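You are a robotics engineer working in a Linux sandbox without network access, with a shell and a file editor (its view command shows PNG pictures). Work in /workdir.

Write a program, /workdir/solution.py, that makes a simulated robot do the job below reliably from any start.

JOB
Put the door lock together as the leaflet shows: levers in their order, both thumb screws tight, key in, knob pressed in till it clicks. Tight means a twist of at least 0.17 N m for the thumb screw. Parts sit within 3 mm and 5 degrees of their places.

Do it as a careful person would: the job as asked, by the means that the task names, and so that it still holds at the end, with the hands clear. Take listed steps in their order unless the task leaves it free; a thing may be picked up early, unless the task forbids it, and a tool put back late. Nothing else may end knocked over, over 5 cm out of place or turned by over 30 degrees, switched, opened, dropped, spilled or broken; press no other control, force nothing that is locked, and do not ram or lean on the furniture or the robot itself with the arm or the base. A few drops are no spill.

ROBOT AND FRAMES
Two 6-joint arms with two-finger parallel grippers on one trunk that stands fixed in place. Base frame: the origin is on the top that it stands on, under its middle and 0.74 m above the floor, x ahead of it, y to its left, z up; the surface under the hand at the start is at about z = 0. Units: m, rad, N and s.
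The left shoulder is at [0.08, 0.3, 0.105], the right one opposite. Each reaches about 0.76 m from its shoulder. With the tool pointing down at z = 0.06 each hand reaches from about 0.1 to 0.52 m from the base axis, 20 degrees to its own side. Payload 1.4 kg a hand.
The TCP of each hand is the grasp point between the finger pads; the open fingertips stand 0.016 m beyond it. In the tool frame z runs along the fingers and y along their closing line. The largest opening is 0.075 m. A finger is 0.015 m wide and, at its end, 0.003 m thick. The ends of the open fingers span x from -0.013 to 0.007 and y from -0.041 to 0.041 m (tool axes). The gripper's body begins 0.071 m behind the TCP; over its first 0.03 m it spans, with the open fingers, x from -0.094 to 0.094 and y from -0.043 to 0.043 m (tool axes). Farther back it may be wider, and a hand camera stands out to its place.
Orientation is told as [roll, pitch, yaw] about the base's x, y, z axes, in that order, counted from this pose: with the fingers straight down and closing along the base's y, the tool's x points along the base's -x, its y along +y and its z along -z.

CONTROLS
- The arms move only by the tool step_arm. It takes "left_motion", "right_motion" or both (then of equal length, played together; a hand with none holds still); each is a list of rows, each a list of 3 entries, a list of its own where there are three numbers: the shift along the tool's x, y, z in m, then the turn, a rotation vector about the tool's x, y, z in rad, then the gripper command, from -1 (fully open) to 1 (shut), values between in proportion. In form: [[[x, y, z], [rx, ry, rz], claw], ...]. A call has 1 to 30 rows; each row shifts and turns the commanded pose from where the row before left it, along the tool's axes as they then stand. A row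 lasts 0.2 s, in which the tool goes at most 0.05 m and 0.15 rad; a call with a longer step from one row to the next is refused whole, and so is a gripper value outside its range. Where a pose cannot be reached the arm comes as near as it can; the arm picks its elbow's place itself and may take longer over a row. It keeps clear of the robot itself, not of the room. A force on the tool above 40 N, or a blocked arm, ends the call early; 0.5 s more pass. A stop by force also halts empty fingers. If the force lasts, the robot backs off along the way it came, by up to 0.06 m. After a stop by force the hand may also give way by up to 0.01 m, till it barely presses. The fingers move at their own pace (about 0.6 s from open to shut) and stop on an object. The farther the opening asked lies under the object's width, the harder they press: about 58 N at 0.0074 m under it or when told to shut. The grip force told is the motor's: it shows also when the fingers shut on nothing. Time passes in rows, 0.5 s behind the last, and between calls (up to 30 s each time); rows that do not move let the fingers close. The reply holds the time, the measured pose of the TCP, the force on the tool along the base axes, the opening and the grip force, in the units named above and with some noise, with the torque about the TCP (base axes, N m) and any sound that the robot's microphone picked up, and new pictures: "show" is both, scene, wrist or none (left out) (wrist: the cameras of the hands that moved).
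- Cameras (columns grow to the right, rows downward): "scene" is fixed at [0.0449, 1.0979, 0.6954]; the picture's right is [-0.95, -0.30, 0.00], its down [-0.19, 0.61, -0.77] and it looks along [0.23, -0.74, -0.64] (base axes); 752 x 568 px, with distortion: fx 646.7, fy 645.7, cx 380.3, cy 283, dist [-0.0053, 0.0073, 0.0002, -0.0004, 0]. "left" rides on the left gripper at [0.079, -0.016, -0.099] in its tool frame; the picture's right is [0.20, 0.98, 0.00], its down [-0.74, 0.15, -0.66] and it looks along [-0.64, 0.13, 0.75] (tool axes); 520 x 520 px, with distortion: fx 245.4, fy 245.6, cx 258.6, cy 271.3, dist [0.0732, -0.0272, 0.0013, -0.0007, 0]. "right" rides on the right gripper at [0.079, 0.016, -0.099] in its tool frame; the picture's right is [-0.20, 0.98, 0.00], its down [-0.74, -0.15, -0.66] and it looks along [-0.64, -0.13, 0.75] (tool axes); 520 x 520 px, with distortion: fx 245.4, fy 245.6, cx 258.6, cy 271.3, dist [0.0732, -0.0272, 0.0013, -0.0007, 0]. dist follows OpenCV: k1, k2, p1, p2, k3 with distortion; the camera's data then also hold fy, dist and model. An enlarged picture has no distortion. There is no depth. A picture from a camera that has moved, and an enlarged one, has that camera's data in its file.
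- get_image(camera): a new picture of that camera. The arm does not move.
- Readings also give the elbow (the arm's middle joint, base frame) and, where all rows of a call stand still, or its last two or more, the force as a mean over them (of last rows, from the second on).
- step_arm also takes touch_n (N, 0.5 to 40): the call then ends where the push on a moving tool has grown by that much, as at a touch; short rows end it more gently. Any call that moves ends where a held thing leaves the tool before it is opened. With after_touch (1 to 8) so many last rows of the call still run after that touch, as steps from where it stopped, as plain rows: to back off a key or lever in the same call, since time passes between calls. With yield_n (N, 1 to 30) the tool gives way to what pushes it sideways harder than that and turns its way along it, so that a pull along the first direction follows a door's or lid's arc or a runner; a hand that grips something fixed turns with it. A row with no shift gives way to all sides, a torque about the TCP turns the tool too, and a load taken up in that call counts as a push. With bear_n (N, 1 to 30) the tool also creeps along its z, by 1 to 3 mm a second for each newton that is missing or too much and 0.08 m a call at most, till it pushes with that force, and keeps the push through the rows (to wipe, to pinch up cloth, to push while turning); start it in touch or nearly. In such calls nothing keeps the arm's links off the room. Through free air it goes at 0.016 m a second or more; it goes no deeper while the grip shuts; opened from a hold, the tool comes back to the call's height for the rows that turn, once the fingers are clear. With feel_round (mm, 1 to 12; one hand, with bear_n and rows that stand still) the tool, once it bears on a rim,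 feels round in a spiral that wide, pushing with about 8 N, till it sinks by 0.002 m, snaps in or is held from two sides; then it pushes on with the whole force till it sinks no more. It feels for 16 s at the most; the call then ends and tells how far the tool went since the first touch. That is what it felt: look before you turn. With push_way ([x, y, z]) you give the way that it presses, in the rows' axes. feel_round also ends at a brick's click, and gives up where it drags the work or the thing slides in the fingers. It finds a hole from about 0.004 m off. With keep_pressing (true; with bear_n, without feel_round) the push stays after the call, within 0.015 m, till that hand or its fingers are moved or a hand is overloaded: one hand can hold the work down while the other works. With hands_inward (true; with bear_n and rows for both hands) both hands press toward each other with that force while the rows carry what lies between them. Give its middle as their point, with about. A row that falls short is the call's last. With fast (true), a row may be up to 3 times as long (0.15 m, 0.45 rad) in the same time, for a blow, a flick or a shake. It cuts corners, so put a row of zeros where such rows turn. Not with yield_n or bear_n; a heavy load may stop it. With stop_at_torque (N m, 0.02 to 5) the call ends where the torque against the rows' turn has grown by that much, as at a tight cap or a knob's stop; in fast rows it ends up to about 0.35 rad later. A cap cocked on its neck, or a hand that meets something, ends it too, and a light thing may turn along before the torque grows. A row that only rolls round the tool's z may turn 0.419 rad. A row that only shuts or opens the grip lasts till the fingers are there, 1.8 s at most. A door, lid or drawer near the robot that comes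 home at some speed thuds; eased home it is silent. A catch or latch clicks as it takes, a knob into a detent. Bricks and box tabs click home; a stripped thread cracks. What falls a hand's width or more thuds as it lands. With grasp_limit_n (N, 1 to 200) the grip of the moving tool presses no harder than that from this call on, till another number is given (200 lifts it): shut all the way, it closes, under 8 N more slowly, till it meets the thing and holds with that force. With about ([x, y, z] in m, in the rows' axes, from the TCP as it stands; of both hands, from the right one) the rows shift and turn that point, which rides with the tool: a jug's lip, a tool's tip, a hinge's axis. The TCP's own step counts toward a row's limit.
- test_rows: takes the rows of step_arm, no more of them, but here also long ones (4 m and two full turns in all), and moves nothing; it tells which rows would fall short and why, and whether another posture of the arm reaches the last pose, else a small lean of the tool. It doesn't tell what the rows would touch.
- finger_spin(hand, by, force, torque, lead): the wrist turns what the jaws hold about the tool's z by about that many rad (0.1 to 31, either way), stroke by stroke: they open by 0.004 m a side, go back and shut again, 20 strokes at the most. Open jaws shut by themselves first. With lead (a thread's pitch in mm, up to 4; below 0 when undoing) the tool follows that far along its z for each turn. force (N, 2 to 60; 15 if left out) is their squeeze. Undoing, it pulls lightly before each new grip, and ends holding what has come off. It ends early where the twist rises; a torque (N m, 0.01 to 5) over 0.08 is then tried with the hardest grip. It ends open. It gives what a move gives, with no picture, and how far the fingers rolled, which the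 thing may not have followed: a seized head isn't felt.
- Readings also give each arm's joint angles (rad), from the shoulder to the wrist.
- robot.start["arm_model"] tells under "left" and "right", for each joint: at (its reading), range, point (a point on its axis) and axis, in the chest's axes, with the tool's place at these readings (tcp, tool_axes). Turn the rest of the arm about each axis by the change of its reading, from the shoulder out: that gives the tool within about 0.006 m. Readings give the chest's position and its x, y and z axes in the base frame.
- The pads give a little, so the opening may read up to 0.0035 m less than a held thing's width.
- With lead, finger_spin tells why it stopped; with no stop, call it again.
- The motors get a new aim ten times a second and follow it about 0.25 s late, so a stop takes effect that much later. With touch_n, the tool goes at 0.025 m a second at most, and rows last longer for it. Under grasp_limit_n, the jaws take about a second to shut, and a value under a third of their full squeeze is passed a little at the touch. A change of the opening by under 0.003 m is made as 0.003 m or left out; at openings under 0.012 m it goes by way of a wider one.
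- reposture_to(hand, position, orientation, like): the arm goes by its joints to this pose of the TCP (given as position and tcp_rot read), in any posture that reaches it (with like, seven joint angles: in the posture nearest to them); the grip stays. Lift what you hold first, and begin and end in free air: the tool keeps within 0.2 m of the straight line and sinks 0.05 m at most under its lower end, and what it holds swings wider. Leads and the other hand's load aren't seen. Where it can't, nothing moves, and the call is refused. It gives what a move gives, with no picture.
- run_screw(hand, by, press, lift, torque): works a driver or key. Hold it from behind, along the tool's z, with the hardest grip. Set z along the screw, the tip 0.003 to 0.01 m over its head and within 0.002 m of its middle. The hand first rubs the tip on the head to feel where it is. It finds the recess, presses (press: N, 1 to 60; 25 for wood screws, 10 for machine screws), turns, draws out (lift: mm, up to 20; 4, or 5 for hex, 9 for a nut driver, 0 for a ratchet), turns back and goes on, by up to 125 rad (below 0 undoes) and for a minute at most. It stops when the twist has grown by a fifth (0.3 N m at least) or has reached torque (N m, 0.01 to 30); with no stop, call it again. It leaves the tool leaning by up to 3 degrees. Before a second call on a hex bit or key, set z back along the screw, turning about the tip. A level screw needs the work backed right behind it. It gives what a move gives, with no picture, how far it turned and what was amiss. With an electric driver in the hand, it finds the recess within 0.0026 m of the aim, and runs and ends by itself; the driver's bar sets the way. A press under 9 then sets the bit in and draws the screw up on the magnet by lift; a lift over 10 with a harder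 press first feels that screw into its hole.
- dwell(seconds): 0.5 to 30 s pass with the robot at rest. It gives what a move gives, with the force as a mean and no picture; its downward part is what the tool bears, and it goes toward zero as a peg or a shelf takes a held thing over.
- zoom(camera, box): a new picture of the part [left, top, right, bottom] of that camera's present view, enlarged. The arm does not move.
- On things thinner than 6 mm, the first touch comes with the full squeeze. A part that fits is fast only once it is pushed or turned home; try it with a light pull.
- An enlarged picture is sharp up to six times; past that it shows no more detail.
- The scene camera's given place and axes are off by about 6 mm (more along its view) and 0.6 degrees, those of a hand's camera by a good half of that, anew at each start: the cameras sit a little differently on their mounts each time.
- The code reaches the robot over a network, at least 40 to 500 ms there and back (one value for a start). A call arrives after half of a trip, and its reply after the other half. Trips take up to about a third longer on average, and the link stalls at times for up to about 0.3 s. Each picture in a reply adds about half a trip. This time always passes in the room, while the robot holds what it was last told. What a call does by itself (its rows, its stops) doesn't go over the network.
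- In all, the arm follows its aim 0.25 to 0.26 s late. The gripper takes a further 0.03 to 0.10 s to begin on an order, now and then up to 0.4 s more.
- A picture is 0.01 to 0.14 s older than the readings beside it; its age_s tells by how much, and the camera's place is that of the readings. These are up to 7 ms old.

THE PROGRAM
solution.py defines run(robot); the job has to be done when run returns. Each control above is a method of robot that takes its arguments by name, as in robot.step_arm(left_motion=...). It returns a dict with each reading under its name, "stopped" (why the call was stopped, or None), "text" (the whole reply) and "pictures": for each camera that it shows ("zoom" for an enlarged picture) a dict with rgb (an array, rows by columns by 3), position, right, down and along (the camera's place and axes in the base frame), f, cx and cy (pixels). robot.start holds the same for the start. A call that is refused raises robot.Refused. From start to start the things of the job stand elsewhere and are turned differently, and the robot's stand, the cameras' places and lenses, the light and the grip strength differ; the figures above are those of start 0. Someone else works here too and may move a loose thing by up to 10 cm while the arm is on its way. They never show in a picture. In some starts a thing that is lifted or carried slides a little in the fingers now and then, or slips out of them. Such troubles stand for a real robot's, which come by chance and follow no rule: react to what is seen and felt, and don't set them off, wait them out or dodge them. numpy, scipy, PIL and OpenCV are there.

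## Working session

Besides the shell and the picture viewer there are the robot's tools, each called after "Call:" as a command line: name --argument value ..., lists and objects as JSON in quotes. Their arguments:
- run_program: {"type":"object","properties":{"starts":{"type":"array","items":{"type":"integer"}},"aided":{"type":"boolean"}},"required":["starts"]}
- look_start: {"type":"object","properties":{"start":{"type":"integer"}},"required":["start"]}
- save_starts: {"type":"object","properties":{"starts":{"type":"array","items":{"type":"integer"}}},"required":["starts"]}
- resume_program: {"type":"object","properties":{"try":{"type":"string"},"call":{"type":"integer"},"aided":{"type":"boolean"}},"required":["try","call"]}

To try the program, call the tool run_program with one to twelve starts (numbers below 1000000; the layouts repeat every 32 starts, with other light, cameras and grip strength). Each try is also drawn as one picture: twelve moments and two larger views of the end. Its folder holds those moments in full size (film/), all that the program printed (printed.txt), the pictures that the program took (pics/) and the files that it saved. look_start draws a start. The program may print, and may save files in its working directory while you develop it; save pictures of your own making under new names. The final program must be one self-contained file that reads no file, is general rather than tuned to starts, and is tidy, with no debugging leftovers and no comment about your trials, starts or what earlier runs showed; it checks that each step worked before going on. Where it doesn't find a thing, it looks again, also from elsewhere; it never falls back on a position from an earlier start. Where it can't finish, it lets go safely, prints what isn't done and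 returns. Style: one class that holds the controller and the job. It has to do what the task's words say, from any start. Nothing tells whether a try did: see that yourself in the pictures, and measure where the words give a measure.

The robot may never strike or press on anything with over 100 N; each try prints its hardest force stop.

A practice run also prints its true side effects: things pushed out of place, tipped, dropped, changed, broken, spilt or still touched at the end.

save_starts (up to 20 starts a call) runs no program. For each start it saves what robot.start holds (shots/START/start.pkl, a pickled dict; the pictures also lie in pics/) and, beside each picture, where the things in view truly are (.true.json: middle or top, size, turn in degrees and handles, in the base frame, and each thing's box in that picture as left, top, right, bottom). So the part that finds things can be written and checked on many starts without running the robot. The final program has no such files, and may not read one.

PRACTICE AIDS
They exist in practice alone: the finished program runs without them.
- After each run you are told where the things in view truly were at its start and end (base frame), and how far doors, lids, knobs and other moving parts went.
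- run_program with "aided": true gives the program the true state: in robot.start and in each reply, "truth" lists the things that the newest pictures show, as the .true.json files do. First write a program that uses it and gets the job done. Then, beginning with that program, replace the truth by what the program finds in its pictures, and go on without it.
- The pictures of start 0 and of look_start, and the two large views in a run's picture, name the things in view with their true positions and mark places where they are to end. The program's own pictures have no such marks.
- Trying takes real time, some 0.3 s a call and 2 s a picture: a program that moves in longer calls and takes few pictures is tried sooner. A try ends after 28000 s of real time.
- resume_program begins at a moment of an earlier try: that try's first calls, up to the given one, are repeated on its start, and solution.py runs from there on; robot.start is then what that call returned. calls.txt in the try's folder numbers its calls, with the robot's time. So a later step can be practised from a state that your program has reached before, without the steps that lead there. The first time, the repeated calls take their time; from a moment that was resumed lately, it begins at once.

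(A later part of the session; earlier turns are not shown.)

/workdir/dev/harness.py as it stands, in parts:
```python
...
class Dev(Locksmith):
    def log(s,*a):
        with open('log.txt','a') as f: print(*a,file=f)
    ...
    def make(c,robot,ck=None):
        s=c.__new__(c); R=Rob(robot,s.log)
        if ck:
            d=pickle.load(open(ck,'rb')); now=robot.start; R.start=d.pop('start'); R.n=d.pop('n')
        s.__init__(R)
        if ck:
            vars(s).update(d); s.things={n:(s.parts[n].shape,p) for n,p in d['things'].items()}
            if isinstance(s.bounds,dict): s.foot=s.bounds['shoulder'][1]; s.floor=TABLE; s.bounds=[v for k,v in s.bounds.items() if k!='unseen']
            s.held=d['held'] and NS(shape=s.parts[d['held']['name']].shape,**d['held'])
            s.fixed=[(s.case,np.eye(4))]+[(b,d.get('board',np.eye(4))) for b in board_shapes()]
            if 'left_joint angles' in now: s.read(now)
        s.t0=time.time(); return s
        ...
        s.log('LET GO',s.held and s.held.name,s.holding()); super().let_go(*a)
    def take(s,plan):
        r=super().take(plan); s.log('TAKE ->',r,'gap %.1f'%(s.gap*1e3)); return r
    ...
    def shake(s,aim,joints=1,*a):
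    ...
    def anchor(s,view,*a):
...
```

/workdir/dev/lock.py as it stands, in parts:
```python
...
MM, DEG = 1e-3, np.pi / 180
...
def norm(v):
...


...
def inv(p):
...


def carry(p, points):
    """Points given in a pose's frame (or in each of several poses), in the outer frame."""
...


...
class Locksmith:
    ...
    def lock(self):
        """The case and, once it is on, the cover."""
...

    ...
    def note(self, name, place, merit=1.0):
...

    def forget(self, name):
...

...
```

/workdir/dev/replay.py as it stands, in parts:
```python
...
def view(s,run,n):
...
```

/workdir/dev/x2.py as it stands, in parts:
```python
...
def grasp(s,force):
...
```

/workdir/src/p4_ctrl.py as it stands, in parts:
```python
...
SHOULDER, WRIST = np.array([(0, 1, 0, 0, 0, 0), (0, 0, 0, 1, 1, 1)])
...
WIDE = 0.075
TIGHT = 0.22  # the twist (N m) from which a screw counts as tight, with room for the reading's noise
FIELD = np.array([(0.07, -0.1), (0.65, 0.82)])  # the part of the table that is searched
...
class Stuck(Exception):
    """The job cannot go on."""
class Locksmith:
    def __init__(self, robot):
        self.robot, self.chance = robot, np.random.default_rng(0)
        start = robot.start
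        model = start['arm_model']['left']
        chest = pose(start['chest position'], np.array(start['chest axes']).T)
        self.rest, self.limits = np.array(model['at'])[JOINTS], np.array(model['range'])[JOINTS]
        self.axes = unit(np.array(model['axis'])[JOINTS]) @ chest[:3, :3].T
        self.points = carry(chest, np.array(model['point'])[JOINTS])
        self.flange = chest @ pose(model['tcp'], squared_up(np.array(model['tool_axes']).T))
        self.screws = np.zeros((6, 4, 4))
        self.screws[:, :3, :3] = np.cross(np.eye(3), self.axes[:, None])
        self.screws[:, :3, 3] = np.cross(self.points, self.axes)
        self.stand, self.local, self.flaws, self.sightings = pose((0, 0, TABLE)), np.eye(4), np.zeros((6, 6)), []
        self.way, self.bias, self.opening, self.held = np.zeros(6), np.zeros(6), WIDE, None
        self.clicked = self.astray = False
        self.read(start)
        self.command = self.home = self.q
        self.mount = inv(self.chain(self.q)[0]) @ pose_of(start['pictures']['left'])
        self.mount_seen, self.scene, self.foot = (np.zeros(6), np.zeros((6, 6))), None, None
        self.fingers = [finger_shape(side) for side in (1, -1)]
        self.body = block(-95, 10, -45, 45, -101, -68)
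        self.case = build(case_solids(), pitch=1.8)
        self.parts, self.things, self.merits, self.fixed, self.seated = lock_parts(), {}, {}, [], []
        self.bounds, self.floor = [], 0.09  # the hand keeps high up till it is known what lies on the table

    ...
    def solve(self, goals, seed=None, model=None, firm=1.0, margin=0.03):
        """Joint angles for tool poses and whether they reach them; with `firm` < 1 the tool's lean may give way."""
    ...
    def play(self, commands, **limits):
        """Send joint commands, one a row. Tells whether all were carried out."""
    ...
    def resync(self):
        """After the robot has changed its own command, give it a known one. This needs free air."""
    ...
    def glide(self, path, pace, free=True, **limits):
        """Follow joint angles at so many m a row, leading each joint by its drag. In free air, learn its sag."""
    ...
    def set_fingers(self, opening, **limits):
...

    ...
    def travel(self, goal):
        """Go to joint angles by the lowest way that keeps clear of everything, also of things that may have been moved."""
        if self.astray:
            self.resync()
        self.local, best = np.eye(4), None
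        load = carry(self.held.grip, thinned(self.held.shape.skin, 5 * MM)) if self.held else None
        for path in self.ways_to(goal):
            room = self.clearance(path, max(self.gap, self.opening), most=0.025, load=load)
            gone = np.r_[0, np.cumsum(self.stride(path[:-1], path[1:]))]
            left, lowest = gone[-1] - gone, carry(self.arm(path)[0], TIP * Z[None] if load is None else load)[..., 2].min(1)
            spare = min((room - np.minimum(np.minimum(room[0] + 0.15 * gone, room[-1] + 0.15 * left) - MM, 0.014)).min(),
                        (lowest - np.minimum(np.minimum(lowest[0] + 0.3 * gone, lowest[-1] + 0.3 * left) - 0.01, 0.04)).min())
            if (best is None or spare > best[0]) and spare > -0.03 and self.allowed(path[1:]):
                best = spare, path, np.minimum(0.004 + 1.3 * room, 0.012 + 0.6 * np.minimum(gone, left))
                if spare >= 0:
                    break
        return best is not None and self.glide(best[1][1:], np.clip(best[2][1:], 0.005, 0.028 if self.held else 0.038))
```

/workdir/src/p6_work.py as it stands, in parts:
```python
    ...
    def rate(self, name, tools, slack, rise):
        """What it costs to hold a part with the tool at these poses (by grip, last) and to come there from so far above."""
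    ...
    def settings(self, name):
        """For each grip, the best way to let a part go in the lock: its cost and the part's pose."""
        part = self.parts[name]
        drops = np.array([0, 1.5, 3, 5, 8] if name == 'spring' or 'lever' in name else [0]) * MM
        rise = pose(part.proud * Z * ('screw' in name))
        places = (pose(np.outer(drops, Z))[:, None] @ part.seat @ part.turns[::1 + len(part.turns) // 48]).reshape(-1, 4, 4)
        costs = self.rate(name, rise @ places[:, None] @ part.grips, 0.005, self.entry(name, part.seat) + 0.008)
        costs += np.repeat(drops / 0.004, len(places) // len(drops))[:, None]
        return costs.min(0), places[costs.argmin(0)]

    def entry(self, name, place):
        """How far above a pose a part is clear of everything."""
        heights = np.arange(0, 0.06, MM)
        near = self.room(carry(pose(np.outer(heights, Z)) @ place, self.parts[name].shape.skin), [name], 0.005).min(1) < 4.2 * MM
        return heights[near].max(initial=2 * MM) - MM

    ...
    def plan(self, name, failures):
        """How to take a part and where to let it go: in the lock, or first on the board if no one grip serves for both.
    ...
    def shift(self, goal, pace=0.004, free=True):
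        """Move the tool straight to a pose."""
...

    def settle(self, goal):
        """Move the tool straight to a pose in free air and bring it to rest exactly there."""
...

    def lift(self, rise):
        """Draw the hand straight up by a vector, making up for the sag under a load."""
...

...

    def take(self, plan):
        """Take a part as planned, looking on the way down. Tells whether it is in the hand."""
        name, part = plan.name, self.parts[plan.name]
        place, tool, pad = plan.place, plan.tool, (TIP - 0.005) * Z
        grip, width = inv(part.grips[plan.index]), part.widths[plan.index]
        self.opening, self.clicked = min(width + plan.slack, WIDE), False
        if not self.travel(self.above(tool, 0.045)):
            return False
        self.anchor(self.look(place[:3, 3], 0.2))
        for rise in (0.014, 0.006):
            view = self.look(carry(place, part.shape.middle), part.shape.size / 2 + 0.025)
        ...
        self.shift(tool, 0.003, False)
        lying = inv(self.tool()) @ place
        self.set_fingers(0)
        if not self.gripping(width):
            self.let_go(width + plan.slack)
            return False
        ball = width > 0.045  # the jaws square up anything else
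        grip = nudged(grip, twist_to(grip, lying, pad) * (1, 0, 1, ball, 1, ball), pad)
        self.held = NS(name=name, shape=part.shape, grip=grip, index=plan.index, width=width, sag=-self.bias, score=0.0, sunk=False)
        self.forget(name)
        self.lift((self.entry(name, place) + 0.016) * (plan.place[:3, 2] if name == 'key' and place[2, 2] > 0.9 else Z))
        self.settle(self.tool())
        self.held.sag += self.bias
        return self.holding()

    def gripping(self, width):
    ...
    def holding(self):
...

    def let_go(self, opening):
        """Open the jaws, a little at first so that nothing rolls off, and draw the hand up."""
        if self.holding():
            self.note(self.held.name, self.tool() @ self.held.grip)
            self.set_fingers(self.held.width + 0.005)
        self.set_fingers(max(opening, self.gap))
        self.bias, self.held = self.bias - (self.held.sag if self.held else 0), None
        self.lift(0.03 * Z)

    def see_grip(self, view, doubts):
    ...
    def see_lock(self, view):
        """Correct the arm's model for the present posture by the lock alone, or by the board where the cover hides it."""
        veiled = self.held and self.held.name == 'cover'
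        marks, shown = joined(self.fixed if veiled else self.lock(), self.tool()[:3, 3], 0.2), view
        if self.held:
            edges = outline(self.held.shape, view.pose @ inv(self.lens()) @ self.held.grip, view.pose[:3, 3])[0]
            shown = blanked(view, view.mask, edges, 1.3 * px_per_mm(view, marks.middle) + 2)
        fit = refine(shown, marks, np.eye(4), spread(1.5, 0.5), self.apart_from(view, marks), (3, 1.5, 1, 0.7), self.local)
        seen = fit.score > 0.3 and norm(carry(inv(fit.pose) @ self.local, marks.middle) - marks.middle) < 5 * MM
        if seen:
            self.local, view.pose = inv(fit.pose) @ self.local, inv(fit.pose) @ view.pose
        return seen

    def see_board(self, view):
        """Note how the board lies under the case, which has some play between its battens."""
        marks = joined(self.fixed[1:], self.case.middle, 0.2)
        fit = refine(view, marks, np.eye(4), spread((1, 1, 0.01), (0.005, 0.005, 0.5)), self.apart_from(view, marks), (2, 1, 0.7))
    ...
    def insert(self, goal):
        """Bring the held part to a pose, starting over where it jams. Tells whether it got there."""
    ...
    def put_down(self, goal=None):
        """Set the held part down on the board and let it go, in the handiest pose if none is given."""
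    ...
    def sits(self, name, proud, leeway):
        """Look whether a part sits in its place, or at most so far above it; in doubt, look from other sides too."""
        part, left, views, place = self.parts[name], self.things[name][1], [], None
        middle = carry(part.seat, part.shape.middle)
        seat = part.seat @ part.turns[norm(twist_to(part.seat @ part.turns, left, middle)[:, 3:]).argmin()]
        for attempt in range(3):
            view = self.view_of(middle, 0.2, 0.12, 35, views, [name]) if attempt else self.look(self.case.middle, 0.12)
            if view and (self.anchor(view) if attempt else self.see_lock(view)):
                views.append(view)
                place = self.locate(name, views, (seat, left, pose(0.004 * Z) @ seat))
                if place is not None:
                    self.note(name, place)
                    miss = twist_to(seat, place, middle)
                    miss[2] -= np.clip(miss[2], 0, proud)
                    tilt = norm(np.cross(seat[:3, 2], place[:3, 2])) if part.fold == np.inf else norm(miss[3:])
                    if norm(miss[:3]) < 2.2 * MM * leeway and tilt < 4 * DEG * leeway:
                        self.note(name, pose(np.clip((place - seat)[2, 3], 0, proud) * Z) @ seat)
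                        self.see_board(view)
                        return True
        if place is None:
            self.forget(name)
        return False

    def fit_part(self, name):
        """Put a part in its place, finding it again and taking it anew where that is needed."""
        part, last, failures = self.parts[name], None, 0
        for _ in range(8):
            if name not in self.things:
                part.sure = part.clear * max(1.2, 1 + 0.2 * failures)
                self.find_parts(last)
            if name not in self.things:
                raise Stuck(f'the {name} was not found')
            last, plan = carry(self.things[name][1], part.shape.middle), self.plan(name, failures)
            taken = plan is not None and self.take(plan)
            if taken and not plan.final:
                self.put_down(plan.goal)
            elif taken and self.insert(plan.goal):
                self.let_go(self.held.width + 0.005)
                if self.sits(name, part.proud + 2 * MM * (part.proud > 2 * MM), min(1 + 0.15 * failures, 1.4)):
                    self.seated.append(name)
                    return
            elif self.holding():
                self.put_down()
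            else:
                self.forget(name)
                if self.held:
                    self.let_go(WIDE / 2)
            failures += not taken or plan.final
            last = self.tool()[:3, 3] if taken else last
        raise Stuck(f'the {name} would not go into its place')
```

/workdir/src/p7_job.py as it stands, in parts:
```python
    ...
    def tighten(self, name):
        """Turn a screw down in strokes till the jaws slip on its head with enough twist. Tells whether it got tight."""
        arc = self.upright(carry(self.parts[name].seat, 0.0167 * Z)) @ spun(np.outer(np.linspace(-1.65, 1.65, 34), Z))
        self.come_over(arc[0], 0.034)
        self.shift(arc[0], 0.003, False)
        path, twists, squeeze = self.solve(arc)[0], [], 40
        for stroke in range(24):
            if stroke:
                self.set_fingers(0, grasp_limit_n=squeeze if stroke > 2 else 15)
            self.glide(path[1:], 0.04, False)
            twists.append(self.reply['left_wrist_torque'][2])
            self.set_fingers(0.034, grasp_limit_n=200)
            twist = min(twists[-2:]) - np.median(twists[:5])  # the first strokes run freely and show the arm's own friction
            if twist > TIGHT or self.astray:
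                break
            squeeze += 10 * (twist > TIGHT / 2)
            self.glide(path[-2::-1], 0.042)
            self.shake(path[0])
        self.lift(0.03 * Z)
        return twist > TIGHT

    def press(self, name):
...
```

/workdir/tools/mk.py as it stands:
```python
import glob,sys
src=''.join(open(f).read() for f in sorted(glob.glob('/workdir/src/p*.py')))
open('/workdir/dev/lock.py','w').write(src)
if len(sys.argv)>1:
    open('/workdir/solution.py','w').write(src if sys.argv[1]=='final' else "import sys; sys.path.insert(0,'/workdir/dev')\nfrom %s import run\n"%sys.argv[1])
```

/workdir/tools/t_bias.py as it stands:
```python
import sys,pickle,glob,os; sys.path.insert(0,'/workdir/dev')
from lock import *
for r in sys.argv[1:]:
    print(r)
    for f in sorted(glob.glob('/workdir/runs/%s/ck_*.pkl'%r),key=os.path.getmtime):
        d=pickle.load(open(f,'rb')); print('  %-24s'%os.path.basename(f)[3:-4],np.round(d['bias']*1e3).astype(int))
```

```bash
cd /workdir && python - <<'EOF'
import sys; sys.path.insert(0,'tools'); from sub import sub
sub('src/p7_job.py',
"""        path, twists, squeeze = self.solve(arc)[0], [], 40
        for stroke in range(24):
            if stroke:
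                self.set_fingers(0, grasp_limit_n=squeeze if stroke > 2 else 15)
            self.glide(path[1:], 0.04, False)
            twists.append(self.reply['left_wrist_torque'][2])
            self.set_fingers(0.034, grasp_limit_n=200)
            twist = min(twists[-2:]) - np.median(twists[:5])  # the first strokes run freely and show the arm's own friction
            if twist > TIGHT or self.astray:
                break
            squeeze += 10 * (twist > TIGHT / 2)
            self.glide(path[-2::-1], 0.042)
            self.shake(path[0])
        self.lift(0.03 * Z)
        return twist > TIGHT
""","""        path, twists, idle, squeeze, tight = self.solve(arc)[0], [0.0], [], 40, False
        for stroke in range(24):
            if stroke:
                self.set_fingers(0, grasp_limit_n=squeeze if stroke > 2 else 15)
            self.glide(path[1:], 0.04, False)
            stopped = self.reply['stopped']
            (twists if stroke else idle).append(self.reply['left_wrist_torque'][2])  # idle strokes show the arm's own friction
            self.set_fingers(0.034, grasp_limit_n=200)
            friction = np.mean(np.abs(idle))
            tight = stroke > 3 and sorted(twists)[-2] - friction > TIGHT
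            if tight or stopped:
                break
            squeeze += 8 * bool(TIGHT / 2 < twists[-1] - friction < TIGHT)
            self.glide(path[-2::-1], 0.042, False)
            idle.append(self.reply['left_wrist_torque'][2])
            self.shake(path[0])
        self.lift(0.03 * Z)
        return tight
""")
sub('src/p6_work.py',
'''    def take(self, plan):
        """Take a part as planned, looking on the way down. Tells whether it is in the hand."""
''','''    def grasp(self, plan):
        """Close the jaws on a part as planned, looking on the way down. Tells whether they hold it."""
''',
"""        self.held = NS(name=name, shape=part.shape, grip=grip, index=plan.index, width=width, sag=-self.bias, score=0.0, sunk=False)
        self.forget(name)
        self.lift((self.entry(name, place) + 0.016) * (plan.place[:3, 2] if name == 'key' and place[2, 2] > 0.9 else Z))
        self.settle(self.tool())
        self.held.sag += self.bias
        return self.holding()
""",'''        self.held = NS(name=name, shape=part.shape, grip=grip, index=plan.index, width=width, sag=0.0, score=0.0, sunk=False)
        self.forget(name)
        return True

    def take(self, plan):
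        """Pick a part up and learn how the arm sags under it. Tells whether it is in the hand."""
        if not self.grasp(plan):
            return False
        unloaded, way = self.bias, plan.place[:3, 2] if plan.name == 'key' and plan.place[2, 2] > 0.9 else Z
        self.lift((self.entry(plan.name, self.tool() @ self.held.grip) + 0.016) * way)
        self.settle(self.tool())
        self.held.sag = self.bias - unloaded
        return self.holding()

    def straighten(self, plan):
        """Turn a part to its place where it stands. Tells whether the jaws got hold of it."""
        if self.grasp(plan):
            tool = plan.goal @ inv(self.held.grip)
            self.shift(tool, 0.002, False)
            self.shake(self.solve(tool, self.q)[0], WRIST, False)
        return self.holding()
''',
'''        """Open the jaws, a little at first so that nothing rolls off, and draw the hand up."""
        if self.holding():
            self.note(self.held.name, self.tool() @ self.held.grip)
            self.set_fingers(self.held.width + 0.005)
        self.set_fingers(max(opening, self.gap))
        self.bias, self.held = self.bias - (self.held.sag if self.held else 0), None
        self.lift(0.03 * Z)
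''','''        """Slacken the arm, open the jaws, a little at first so that nothing rolls off, and draw the hand up."""
        self.bias = self.bias - (self.held.sag if self.held else 0)
        if self.holding():
            self.play(np.linspace(self.command, self.q + self.bias, 4)[1:])
            self.note(self.held.name, self.tool() @ self.held.grip)
            self.set_fingers(self.held.width + 0.005)
        if opening > self.opening + MM:
            self.set_fingers(opening)
        self.held = None
        self.lift(0.03 * Z)
''',
"""        costs = self.rate(name, rise @ places[:, None] @ part.grips, 0.005, self.entry(name, part.seat) + 0.008)
""","""        costs = self.rate(name, rise @ places[:, None] @ part.grips, self.berth(), self.entry(name, part.seat) + 0.008)
""",
'''    def entry(self, name, place):
''','''    def berth(self):
        """How much the jaws open to let a part go in the lock."""
        return 0.014 if 'cover' in self.seated else 0.005

    def entry(self, name, place):
''',
"""            taken = plan is not None and self.take(plan)
            if taken and not plan.final:
                self.put_down(plan.goal)
            elif taken and self.insert(plan.goal):
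                self.let_go(self.held.width + 0.005)
                if self.sits(name, part.proud + 2 * MM * (part.proud > 2 * MM), min(1 + 0.15 * failures, 1.4)):
""","""            caught = name == 'key' and norm(last - carry(part.seat, part.shape.middle)) < 0.006  # its bit is under the cover
            taken = plan is not None and (self.straighten(plan) if caught else self.take(plan))
            if taken and not (plan.final or caught):
                self.put_down(plan.goal)
            elif taken and (caught or self.insert(plan.goal)):
                self.let_go(self.held.width + self.berth())
                if self.sits(name, part.proud + 2 * MM * (part.proud > 2 * MM), min(1 + 0.15 * failures, 1.4)):
""",
"""                    tilt = norm(np.cross(seat[:3, 2], place[:3, 2])) if part.fold == np.inf else norm(miss[3:])
""","""                    miss *= (0.7, 0.7, 1, 0.6, 0.6, 1) if name == 'key' else 1  # it leans in its hole
                    tilt = norm(np.cross(seat[:3, 2], place[:3, 2])) if part.fold == np.inf else norm(miss[3:])
""",
"""            self.local, view.pose = inv(fit.pose) @ self.local, inv(fit.pose) @ view.pose
        return seen
""","""            self.local, view.pose = inv(fit.pose) @ self.local, inv(fit.pose) @ view.pose
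        self.blind = 0 if seen else self.blind + 1
        if self.blind > 20:
            raise Stuck('the lock is no longer seen in its place')
        return seen
""")
sub('src/p4_ctrl.py',
"""        self.way, self.bias, self.opening, self.held = np.zeros(6), np.zeros(6), WIDE, None
""","""        self.way, self.bias, self.opening, self.held, self.blind = np.zeros(6), np.zeros(6), WIDE, None, 0
""",
"""        if self.astray:
            self.resync()
        self.local, best = np.eye(4), None
""","""        if np.abs(self.bias).max() > (0.15 if self.held else 0.03):  # more than sag: the reckoning of the command has drifted
            self.bias, self.astray = np.zeros(6) + (self.held.sag if self.held else 0), True
        if self.astray:
            self.resync()
        self.local, best = np.eye(4), None
""",
"TIGHT = 0.22  #","TIGHT = 0.21  #")
sub('dev/harness.py',"""    def take(s,plan):""","""    def straighten(s,plan):
        r=super().straighten(plan); s.log('STRAIGHTEN ->',r); return r
    def take(s,plan):""")
EOF
python tools/mk.py exp; grep -h -c "anchor.*False" runs/03[23]*/log.txt; awk '/checkpoint tight second/{f=1} f' runs/032_start4/log.txt | grep -E "PLAN|TAKE|WATCH|INSERT|SITS|locate|HELD|overlook|heard|PRESS" | cut -c1-130 | sed -n '1,200p' | awk 'NR<22 || NR%3==0'
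```

```text
47
22
18
14
PLAN key 0 final at [  51.  -124.6   70.3] tip [ 0.  0. 54.] w 4.8+14 lean 4/0 goal [ -6. -41.   4.   0.   0.   0.] 0s
TAKE -> True gap 4.3
  WATCH 919 off [ 1.8 -0.9 32. ] [ 7.5 -2.7 -0.2] L [ 1.5 -0.2 -2.1] 
  WATCH 921 off [ 0.9  0.6 32.5] [ 7.9 -2.  -0.5] L [-0.3 -0.2 -0. ] 
  WATCH 923 off [ 0.8  1.4 32.5] [ 8.  -1.8 -0.2] L [0.2 0.1 0.2] 
  WATCH 924 off [-0.4  1.3 32.5] [ 7.9 -0.9 -0.4] L [-0.  -0.   0.1] 
  WATCH 928 off [-1.3  0.  24.7] [ 5.4  0.5 -0.2] L [-0.1 -0.   0.2] 
  WATCH 933 off [-1.4  0.  24.6] [4.4 1.2 0.1] L [-0.2  0.3  0.8] 
  WATCH 936 off [-0.  -0.4 16.1] [2.  2.3 0.2] L [0.9 0.3 0.2] 
  WATCH 939 off [-0.2 -0.6  9.5] [1.  2.6 0. ] L [-0.2  0.2 -0.3] 
  WATCH 942 off [-0.4 -0.9  2.1] [ 0.3  3.  -0.2] L [-0.1 -0.  -0.5] 
  WATCH 947 off [ 0.1 -0.6 -0.4] [-0.9  3.1 -0.2] L [ 0.  -0.2  0.6] 
  dip 12 -> 7 HELD lag 37
  WATCH 952 off [ 0.1 -0.8  0.6] [-1.7  3.2 -0.1] L [ 0.1 -0.1  1.1] 
INSERT -> True
  locate 956 1 [-0.1 -0.4 -1.5] [-0.3  1.3 -1.6]
SITS key True []
PLAN knob 0 STAGE at [-284.   -28.7   22.6] tip [ 2.7  0.  27.4] w 9.0+14 lean 42/44 goal [-320. -115.    4.  -38.   66.   51.] 1s
TAKE -> True gap 7.1
PLAN knob 0 final at [-289.3  -55.4   30.5] tip [-5.3 -0.  59.7] w 46.0+14 lean 37/36 goal [-20.  26.   6.  -0.  -0. -90.] 1s
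TAKE -> True gap 44.9
  locate 1010 2 [ 0.6  0.6 -0.3] [  0.9   2.1 -19.8]
  locate 1015 2 [ 0.2 -1.5  0. ] [-0.1 -0.4 -0.7]
  locate 1020 2 [ 0.1 -0.8 -0.1] [-1.7 -0.7 -0.1]
  locate 1024 2 [ 0.  -0.3  0.2] [-0.1 -1.4  1.2]
  locate 1027 2 [0.  0.1 0.1] [-0.3 -0.   0.9]
  locate 1032 2 [ 0.2  0.1 -0.2] [ 0.3 -0.1 -2.4]
  locate 1035 2 [-0.1  0.   0.1] [ 0.3 -0.7  0.3]
  locate 1037 2 [-0.1  0.1  0. ] [-0.2 -0.  -0.1]
  locate 1040 2 [ 0.  -0.1  0.2] [-0.2  0.5  2.1]
  locate 1046 2 [ 0.2 -0.5  0.1] [-1.4 -0.4  1.8]
  overlook 1051 True
  dip 20 -> 9 HELD lag 40
  WATCH 1062 off [ 0.   0.6 18.2] [-2.7 -6.8  0.1] L [-0.4  0.1  0.2] []
  WATCH 1072 off [ 0.1  1.9 17.3] [-3.3 -6.7 -0.1] L [-0.6  0.2  1.3] []
  dip 21 -> 3 HELD lag 39
  WATCH 1085 off [ 0.4  1.6 18.4] [-2.9 -6.8 -0.2] L [0.2 0.  0.5] []
  WATCH 1093 off [-0.2  1.5 20.2] [-2.4 -6.8  0.1] L [-0.   0.1 -0.1] []
  WATCH 1100 off [ 0.1  3.  16.7] [-3.2 -6.7 -0. ] L [-0.1  0.1  0.6] []
  dip 20 -> 5 HELD lag 37
  WATCH 1113 off [-0.   1.1 21.1] [-2.2 -6.5 -0.1] L [-0.6  0.   0.2] []
  WATCH 1119 off [-0.   1.1 20.8] [-2.2 -6.6 -0.1] L [-0.5 -0.   0.1] []
  WATCH 1125 off [ 0.1  1.  20.6] [-2.3 -6.6 -0.4] L [-0.1  0.2  0. ] []
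  dip 25 -> 22 HELD lag 35
  overlook 1139 True
  WATCH 1143 off [ 0.4 -2.4 17.3] [-5.6 -6.5  1. ] L [-0.2 -0.4 -1.3] []
  WATCH 1154 off [ 0.2 -3.2 19.9] [-4.9 -6.1  0. ] L [-0.8  0.2 -0. ] []
  WATCH 1160 off [ 0.2 -1.  20.5] [-4.5 -6.1 -0. ] L [-0.3  0.  -0.1] []
  WATCH 1166 off [ 0.4 -0.9 20.2] [-4.5 -6.1 -0.3] L [ 0.7 -0.   0.2] []
  dip 25 -> 2 HELD lag 37
  locate 1182 2 [-0.4  0.8 -0.7] [1.5 1.4 0.4]
  locate 1186 2 [ 0.3 -0.   0.4] [ 0.2 -1.1  0.1]
  locate 1189 2 [ 0.1 -0.1  0. ] [ 0.4 -1.1 -1. ]
  locate 1192 2 [ 0.  0. -0.] [-0.5  1.5  0.5]
  locate 1197 2 [-0.1  0.1 -0.2] [-0.4  0.7 -0.6]
  locate 1200 2 [ 0.1 -0.   0. ] [ 0.1 -0.  -0.1]
  locate 1202 2 [ 0.  0. -0.] [ 0.1 -0.4 -0.8]
  locate 1205 2 [ 0.  -0.1  0.1] [ 0.5 -0.7  0.7]
  locate 1209 2 [ 0.2  0.1 -0.2] [ 0.5 -0.2  4.6]
INSERT -> True
   [1229] step 4  z114.8 F[ 3.2 -0.7 19.3] T0.00 gap11.7 g0  heard: snap
```

```bash
cd /workdir && python - <<'EOF'
import sys; sys.path.insert(0,'tools'); from sub import sub
sub('src/p6_work.py',"""            self.set_fingers(opening)
        self.held = None
""","""            self.set_fingers(max(opening, self.gap + 0.004))
        self.held = None
""")
sub('dev/harness.py',"""            if isinstance(s.bounds,dict)""","""            s.blind=0
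            if isinstance(s.bounds,dict)""")
EOF
python tools/mk.py exp; cat > tools/sm.sh <<'EOF'
#!/bin/bash
# short summary of a run's log
grep -E "PLAN|TAKE -> F|SITS.*False|INSERT -> F|FIND|FOUND|checkpoint|TRAVEL|TIGHT|PRESS|STOP|heard|STRAI|out of reach|Error" /workdir/runs/$1/log.txt | sed -E 's/ \{.step.*//; s/ goal \[[^]]*\]//; s/ +/ /g' | cut -c1-150 | uniq -c | sed -E 's/^ +1 //'
EOF
chmod +x tools/sm.sh
python -c "
import sys; sys.path.insert(0,'dev'); import lock, harness"
```

```text
(no output)
```

Call:
run_program --starts '[17,20]'

```text
start 17: the program ran to its end; ended at 2225 s after 986 calls; force stops 0; side effects: none; picture: runs/034_start17/film.png
truly, at the start (base frame, m): latch bolt middle [0.435, 0.495, 0.022], turned -90.0 degrees; spindle follower middle [0.415, 0.332, 0.026], turned -98.0 degrees; coil spring middle [0.31, 0.362, 0.018], turned 23.0 degrees; dead bolt middle [0.283, 0.45, 0.022], turned -91.0 degrees; brass lock lever middle [0.31, 0.064, 0.023], turned -90.0 degrees; copper lock lever middle [0.2, 0.064, 0.023], turned -90.0 degrees; blued lock lever middle [0.255, 0.064, 0.023], turned -90.0 degrees; lock cover middle [0.425, 0.035, 0.03], turned -90.0 degrees; door key middle [0.205, 0.198, 0.05], turned -90.0 degrees; thumb screw middle [0.206, 0.245, 0.025], turned 124.0 degrees; thumb screw middle [0.506, 0.306, 0.009], turned 54.0 degrees; lock case middle [0.33, 0.25, 0.026], turned -90.0 degrees; lock parts board middle [0.33, 0.25, 0.026], turned -90.0 degrees; striped cloth middle [0.626, -0.116, 0.026], its own corners [[0.558, -0.107, 0.001], [0.621, -0.235, 0.001], [0.604, -0.209, 0.057], [0.653, 0.046, 0.001]], 18% lying open; door lock leaflet middle [0.614, 0.55, 0.133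], turned -91.0 degrees
truly, at the end (base frame, m): latch bolt middle [0.356, 0.226, 0.029], turned -90.0 degrees; spindle follower middle [0.356, 0.275, 0.03], turned -91.0 degrees; coil spring middle [0.356, 0.308, 0.025], turned 86.0 degrees; dead bolt middle [0.283, 0.45, 0.022], turned -91.0 degrees; brass lock lever middle [0.31, 0.064, 0.023], turned -90.0 degrees; copper lock lever middle [0.2, 0.064, 0.023], turned -90.0 degrees; blued lock lever middle [0.255, 0.064, 0.023], turned -90.0 degrees; lock cover middle [0.425, 0.035, 0.03], turned -90.0 degrees; door key middle [0.205, 0.198, 0.05], turned -90.0 degrees; thumb screw middle [0.206, 0.245, 0.025], turned 124.0 degrees; thumb screw middle [0.506, 0.306, 0.009], turned 54.0 degrees; lock case middle [0.33, 0.25, 0.026], turned -90.0 degrees; lock parts board middle [0.33, 0.25, 0.026], turned -90.0 degrees; striped cloth middle [0.626, -0.116, 0.026], its own corners [[0.558, -0.107, 0.001], [0.621, -0.235, 0.001], [0.604, -0.209, 0.057], [0.653, 0.046, 0.001]], 18% lying open; door lock leaflet middle [0.614, 0.55, 0.133], turned -91.0 degrees
Stopped: the spring was not found. Not done: put in the spring, put in the dead bolt, put in the brass lever, put in the copper lever, put in the blue lever, put in the cover, put in the first screw, put in the second screw, tighten the first screw, tighten the second screw, put in the key, put in the knob, press the knob in.
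2 986 2417

start 20: the program ran to its end; ended at 2748 s after 1483 calls; force stops 0; side effects: none; picture: runs/034_start20/film.png
truly, at the start (base frame, m): latch bolt middle [0.435, 0.495, 0.022], turned -90.0 degrees; spindle follower middle [0.224, 0.53, 0.026], turned -117.0 degrees; coil spring middle [0.509, 0.305, 0.006], turned -86.0 degrees; dead bolt middle [0.135, 0.408, 0.01], turned 80.0 degrees; brass lock lever middle [0.31, 0.064, 0.023], turned -90.0 degrees; copper lock lever middle [0.2, 0.064, 0.023], turned -90.0 degrees; blued lock lever middle [0.255, 0.064, 0.023], turned -90.0 degrees; lock cover middle [0.425, 0.035, 0.03], turned -90.0 degrees; door key middle [0.205, 0.198, 0.05], turned -90.0 degrees; thumb screw middle [0.203, 0.406, 0.025], turned -113.0 degrees; thumb screw middle [0.426, 0.221, 0.025], turned -5.0 degrees; door knob middle [0.372, 0.759, 0.016], turned -75.0 degrees; striped cloth middle [0.626, -0.116, 0.026], its own corners [[0.558, -0.107, 0.001], [0.621, -0.235, 0.001], [0.604, -0.209, 0.057], [0.653, 0.046, 0.001]], 18% lying open; lock case middle [0.33, 0.25, 0.026], turned -90.0 degrees; door lock leaflet middle [0.6, 0.55, 0.133], turned -90.0 degrees; lock parts board middle [0.33, 0.25, 0.026], turned -90.0 degrees
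truly, at the end (base frame, m): latch bolt middle [0.356, 0.225, 0.029], turned -90.0 degrees; spindle follower middle [0.355, 0.275, 0.03], turned -90.0 degrees; coil spring middle [0.355, 0.307, 0.025], turned 86.0 degrees; dead bolt middle [0.308, 0.223, 0.029], turned -90.0 degrees; lock cover middle [0.33, 0.25, 0.045], turned -90.0 degrees; door key middle [0.29, 0.257, 0.053], turned -90.0 degrees; thumb screw middle [0.328, 0.308, 0.043], turned -17.0 degrees; thumb screw middle [0.332, 0.198, 0.043], turned -81.0 degrees; door knob middle [0.356, 0.27, 0.059], turned -90.0 degrees; striped cloth middle [0.626, -0.116, 0.026], its own corners [[0.558, -0.107, 0.001], [0.621, -0.235, 0.001], [0.604, -0.209, 0.057], [0.653, 0.046, 0.001]], 18% lying open; lock case middle [0.33, 0.25, 0.026], turned -90.0 degrees; lock parts board middle [0.33, 0.25, 0.026], turned -90.0 degrees; door lock leaflet middle [0.602, 0.55, 0.133], turned -89.0 degrees
The lock is put together.
12 1483 3937
```

```bash
cd /workdir; tools/sm.sh 034_start20; echo; tools/sm.sh 034_start17 | head -60
```

```text
== checkpoint lock call 13 t 36 real 29
FIND all
FOUND; missing []
== checkpoint found call 188 t 493 real 550
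PLAN latch bolt 0 final at [-225.3 105.2 19.8] tip [22. 0. 3.] w 7.6+14 lean 1/0 0s
TAKE -> False gap 21.7
FIND ['latch bolt']
FOUND; missing []
== checkpoint refound call 200 t 528 real 586
PLAN latch bolt 1 final at [-308.1 70.1 19.7] tip [18. 0. 6.] w 7.6+14 lean 9/9 0s
== checkpoint latch bolt call 256 t 622 real 677
PLAN follower 0 final at [-276.6 -109.4 31.6] tip [ 0. 0. 16.5] w 17.9+14 lean 0/0 2s
== checkpoint follower call 295 t 676 real 738
PLAN spring 0 final at [-48.8 180.3 4.9] tip [-1.8 0. 18.5] w 11.0+6 lean 2/0 4s
INSERT -> False
 [597] step 7 z87.0 F[ -8.7 -12.6 19.5] T1.29 gap9.8 g56 left hand out of reach, approached as far as the arm can: row 6 (row 6: the arm would meet th
TRAVEL failed
 [599] step 11 z88.2 F[-7.9 -8. 18. ] T0.98 gap9.8 g56 left hand out of reach, approached as far as the arm can: row 7 (row 7: the arm would meet the 
TRAVEL failed
PLAN spring 1 final at [-290.9 -43.3 68.1] tip [ 3.1 0. 20.1] w 11.0+14 lean 14/27 4s
TAKE -> False gap 25.5
FIND ['spring']
FOUND; missing []
== checkpoint refound call 720 t 1338 real 1598
PLAN spring 2 final at [-308.5 -41.5 18.5] tip [-1.8 0. 18.5] w 11.0+14 lean 1/0 4s
== checkpoint spring call 768 t 1414 real 1684
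PLAN dead bolt NONE [-158.1 -195.4 -10.7 -0.5 1. 170. ]
== checkpoint noplan dead bolt call 771 t 1414 real 1686
FIND ['dead bolt']
FOUND; missing []
== checkpoint refound call 780 t 1428 real 1702
PLAN dead bolt 1 final at [-200.8 -185.8 12. ] tip [43.7 0.5 8.5] w 37.2+14 lean 9/9 3s
== checkpoint dead bolt call 842 t 1511 real 1802
PLAN brass lever 0 final at [168.4 -20.3 23.1] tip [-18. 0. -1.5] w 22.0+14 lean 0/0 0s
== checkpoint brass lever call 889 t 1572 real 1883
PLAN copper lever 0 final at [ 168.7 -129.4 23.6] tip [-18. 0. -1.5] w 22.0+14 lean 0/0 0s
== checkpoint copper lever call 939 t 1640 real 1971
PLAN blue lever 0 final at [168.2 -75.2 23.7] tip [-18. 0. -1.5] w 22.0+14 lean 0/0 1s
== checkpoint blue lever call 984 t 1706 real 2044
PLAN cover 0 final at [193.7 119.9 33.1] tip [-19.5 26.4 5. ] w 29.6+14 lean 9/9 0s
== checkpoint cover call 1061 t 1818 real 2194
PLAN first screw 0 final at [-156.1 -126.6 30. ] tip [ 0. 0. 14.] w 22.7+14 lean 1/0 1s
== checkpoint first screw call 1100 t 1872 real 2267
PLAN second screw 0 final at [28.7 96.1 30.5] tip [ 0. 0. 14.] w 22.7+14 lean 0/0 2s
== checkpoint second screw call 1144 t 1937 real 2350
TIGHTEN first screw True
== checkpoint tight first screw call 1222 t 2195 real 2828
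TIGHTEN second screw True
== checkpoint tight second screw call 1304 t 2473 real 3412
PLAN key 0 final at [ 50.8 -124.1 69.8] tip [ 0. 0. 54.] w 4.8+14 lean 4/0 0s
== checkpoint key call 1370 t 2556 real 3633
PLAN knob 0 STAGE at [-519.3 60.6 18.5] tip [ 8. 2.9 69.8] w 46.0+14 lean 38/40 3s
PLAN knob 0 final at [-287.4 -56.2 29.4] tip [-5.3 -0. 59.7] w 46.0+14 lean 37/36 1s
== checkpoint knob call 1467 t 2719 real 3888
 [1480] step 4 z114.5 F[-1.6 0.8 17.6] T0.04 gap12.3 g0 heard: snap
PRESS knob True

== checkpoint lock call 12 t 32 real 26
FIND all
FOUND; missing []
== checkpoint found call 104 t 298 real 343
PLAN latch bolt 0 final at [-225. 105.1 19.4] tip [22. 0. 3.] w 7.6+14 lean 0/0 0s
== checkpoint latch bolt call 155 t 379 real 422
PLAN follower 0 final at [-78. 84. 32.3] tip [ 0. 0. 16.5] w 17.9+14 lean 0/0 2s
== checkpoint follower call 204 t 455 real 506
PLAN spring 0 final at [-109.3 -26.7 17.8] tip [ 3.5 0. 18.5] w 11.0+14 lean 1/0 4s
SITS spring False []
PLAN spring 1 final at [-60.8 25.8 25.5] tip [-3.5 0. 18.5] w 11.0+14 lean 0/0 5s
TAKE -> False gap 25.2
FIND ['spring']
FOUND; missing []
== checkpoint refound call 380 t 815 real 889
PLAN spring 2 final at [-59.7 25.7 24.4] tip [-1.8 0. 18.2] w 11.0+14 lean 10/9 5s
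TAKE -> False gap 25.1
FIND ['spring']
FOUND; missing []
== checkpoint refound call 508 t 1114 real 1210
PLAN spring 3 final at [-59.4 26. 24.5] tip [ 1.8 0. 18.2] w 11.0+14 lean 9/9 5s
TAKE -> False gap 25.1
FIND ['spring']
FOUND; missing []
== checkpoint refound call 641 t 1418 real 1539
PLAN spring 4 final at [-60. 25.7 24.7] tip [ 1.8 0. 18.2] w 11.0+14 lean 9/9 5s
TAKE -> False gap 25.1
FIND ['spring']
FOUND; missing []
== checkpoint refound call 773 t 1706 real 1864
PLAN spring 5 final at [-59.8 25.9 24.6] tip [-1.8 0. 18.2] w 11.0+14 lean 9/9 4s
TAKE -> False gap 25.1
FIND ['spring']
FOUND; missing ['spring']
== checkpoint refound call 985 t 2214 real 2411
```

```bash
cd /workdir && awk '/PLAN spring 0/{f=1} /FIND/{f=0} f' runs/034_start17/log.txt | grep -v "^  shake" | cut -c1-130; cd runs/034_start17/ov; ls | awk -F_ '$1>204 && $1<262' | tr '\n' ' '
```

```text
PLAN spring 0 final at [-109.3  -26.7   17.8] tip [ 3.5  0.  18.5] w 11.0+14 lean 1/0 goal [-71.  26.  20.   0.  90.   0.] 4s
   [205] step 23  z77.5 F[ 1.  -0.6  2.4] T-0.05 gap23.2 g0  
  anchor 206 True [0.4 0.2 0.8]
  grasp 207 spring score 0.40 n 89 [-0.7  1.  -0. ] [-1.1 -0.5  1.8]
   [208] step 10  z44.1 F[ 0.4 -0.5  2.3] T-0.05 gap23.2 g0  
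   [209] step 9  z41.1 F[ 1.4  0.3 -1.1] T0.06 gap23.2 g0  
  grasp 210 spring score 0.43 n 89 [ 0.1 -0.2 -0. ] [-2.1 -1.   0.3]
   [211] step 3  z34.9 F[ 1.3 -0.5  2.1] T0.02 gap23.2 g0  
   [212] step 9  z34.9 F[ 0.5  0.  -0.7] T0.06 gap23.2 g0  
   [213] step 4  z29.8 F[-0.1  0.1  1.5] T-0.06 gap23.2 g0  
   [214] step 3  z29.6 F[-0.4 -1.   3.6] T0.01 gap9.9 g55  
   [215] step 5  z48.1 F[ 0.9  0.2 -2.8] T-0.03 gap9.9 g55  
   [216] step 2  z47.9 F[-1.  -0.7 -0.5] T0.01 gap9.9 g55  
   [217] step 9  z47.0 F[-1.6 -1.2 -1.7] T0.01 gap9.9 g55  
TAKE -> True gap 9.9
   [218] step 17  z75.5 F[0.2 0.4 1.8] T-0.04 gap9.9 g55  
  anchor 219 True [-0.3 -0.   0.1]
  see_grip 220 spring score 0.44 n 62 [-0.6  0.1  0.1] [-0.6  5.1 -4.5]
   [221] step 10  z66.6 F[5.5 1.4 1.8] T0.05 gap9.9 g55  
   [222] step 9  z65.3 F[-0.3  0.4 -1.8] T-0.01 gap9.9 g55  
  WATCH 223 off [ 1.9  0.  20.3] [ 3.9 -0.2  0.2] L [-0.2  0.2  0.3] 
  WATCH 224 off [ 1.9  0.1 20.3] [ 3.9 -0.2  0.1] L [ 0.1  0.1 -0.1] 
   [225] step 9  z65.6 F[-0.3  0.5 -0.8] T0.02 gap9.9 g55  
   [226] step 3  z61.5 F[-4.   0.1 -1.1] T-0.05 gap9.9 g55  
  dip 16 -> 14  lag 16
  WATCH 227 off [ 2.8  0.3 16.9] [ 3.4 -0.5  0.4] L [-0.   0.   0.5] 
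   [228] step 9  z62.0 F[-1.1 -0.5 -1.5] T0.03 gap9.9 g55  
  WATCH 229 off [ 3.3  0.8 17.2] [ 3.5 -0.7  0.3] L [ 0.5  0.  -0.2] 
  WATCH 230 off [ 3.3  0.8 17.1] [ 3.5 -0.7  0.3] L [ 0.1  0.1 -0.1] 
   [231] step 4  z56.5 F[-3.1  1.1 -0.2] T0.01 gap9.9 g55  
   [232] step 1  z53.5 F[-3.4 -0.6 -1.2] T-0.01 gap9.9 g55  
  dip 29 -> 31  lag 19
  WATCH 233 off [ 3.4 -0.8  9. ] [ 1.8 -0.8  0.3] L [-0.3 -0.1  0.3] 
   [234] step 9  z53.6 F[-1.6  0.6 -1.3] T-0.01 gap9.9 g54  
   [235] step 3  z48.8 F[-2.3  0.  -0.3] T-0.02 gap9.9 g54  
   [236] step 1  z47.1 F[-3.5  0.2  0.4] T-0.03 gap9.9 g55  
  dip 22 -> 22  lag 20
  WATCH 237 off [ 0.5 -2.2  2.7] [0.5 0.1 0.2] L [ 0.  -0.1  0.1] 
   [238] step 9  z47.5 F[ 0.   0.2 -0.3] T0.05 gap9.9 g55  
   [239] step 3  z43.1 F[-3.5  0.5  0.4] T-0.04 gap9.9 g55  
   [240] step 1  z41.7 F[-4.  -0.2 -1.3] T0.04 gap9.9 g55  
  dip 22 -> 21  lag 22
  WATCH 241 off [ 0.3 -0.7 -2.7] [0.1 0.1 0.4] L [ 0.   0.3 -0. ] 
INSERT -> True
LET GO spring True
   [242] step 3  z41.7 F[ 1.2  0.6 -1.3] T-0.03 gap9.9 g55  
   [243] step 3  z41.8 F[-0.2 -0.2 -1.4] T-0.01 gap16.0 g0  
   [244] step 7  z70.8 F[ 0.1  0.1 -3.8] T0.00 gap16.0 g0  
  locate 245 1 [ 3.6 -0.   5.3] [ 0.2  0.1 -1.9]
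   [246] step 18  z122.2 F[4.3 0.9 2.5] T0.09 gap16.0 g0  
  anchor 247 True [-0.7  1.   0.3]
  locate 247 2 [ 2.5 -0.5  0.3] [ 0.   0.1 -3.6]
   [248] step 17  z122.3 F[-4.8  0.9 -3. ] T0.08 gap16.0 g0  
  anchor 249 True [-0.5 -0.3 -0.5]
  locate 249 3 [ 2.6 -0.5  0.5] [ 0.   0.3 -3.2]
SITS spring False []
PLAN spring 1 final at [-60.8  25.8  25.5] tip [-3.5  0.  18.5] w 11.0+14 lean 0/0 goal [-71.  26.  20. 127.   0. 127.] 5s
   [250] step 6  z82.4 F[0.  1.7 3.2] T-0.05 gap24.9 g0  
  anchor 251 True [0.3 0.1 0.3]
  grasp 252 spring score 0.31 n 51 [-3.9  0.1  0. ] [0.  0.6 0. ]
   [253] step 10  z51.7 F[-1.3 -0.8  1.4] T0.05 gap24.9 g0  
   [254] step 9  z49.5 F[ 1.2 -0.1 -0.4] T0.01 gap24.9 g0  
  grasp 255 spring score 0.35 n 47 [-0.5  0.   0. ] [0.  0.6 0.4]
   [256] step 3  z43.2 F[ 2.2 -0.4  2. ] T-0.05 gap24.9 g0  
   [257] step 9  z40.5 F[-2.2 -0.5 -1.9] T0.02 gap24.9 g0  
   [258] step 9  z44.1 F[ 3.4 -0.1  0.8] T0.00 gap24.9 g0  
   [259] step 9  z41.4 F[-0.3  1.  -1. ] T0.02 gap24.9 g0  
   [260] step 3  z37.5 F[ 0.5 -0.5  2.4] T-0.03 gap24.9 g0  
   [261] step 3  z37.4 F[0.4 0.  4. ] T0.07 gap18.2 g55  
LET GO None False
   [262] step 3  z37.3 F[-0.2 -0.7  1.8] T0.02 gap25.2 g0  
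   [263] step 8  z66.1 F[ 0.1 -0.1 -3.3] T0.05 gap25.2 g0  
TAKE -> False gap 25.2
0207_grasp.jpg 0210_grasp.jpg 0220_see_grip.jpg 0223_watch.jpg 0224_watch.jpg 0227_watch.jpg 0229_watch.jpg 0230_watch.jpg 0233_watch.jpg 0237_watch.jpg 0241_watch.jpg 0245_locate.jpg 0247_locate.jpg 0249_locate.jpg 0252_grasp.jpg 0255_grasp.jpg 
```

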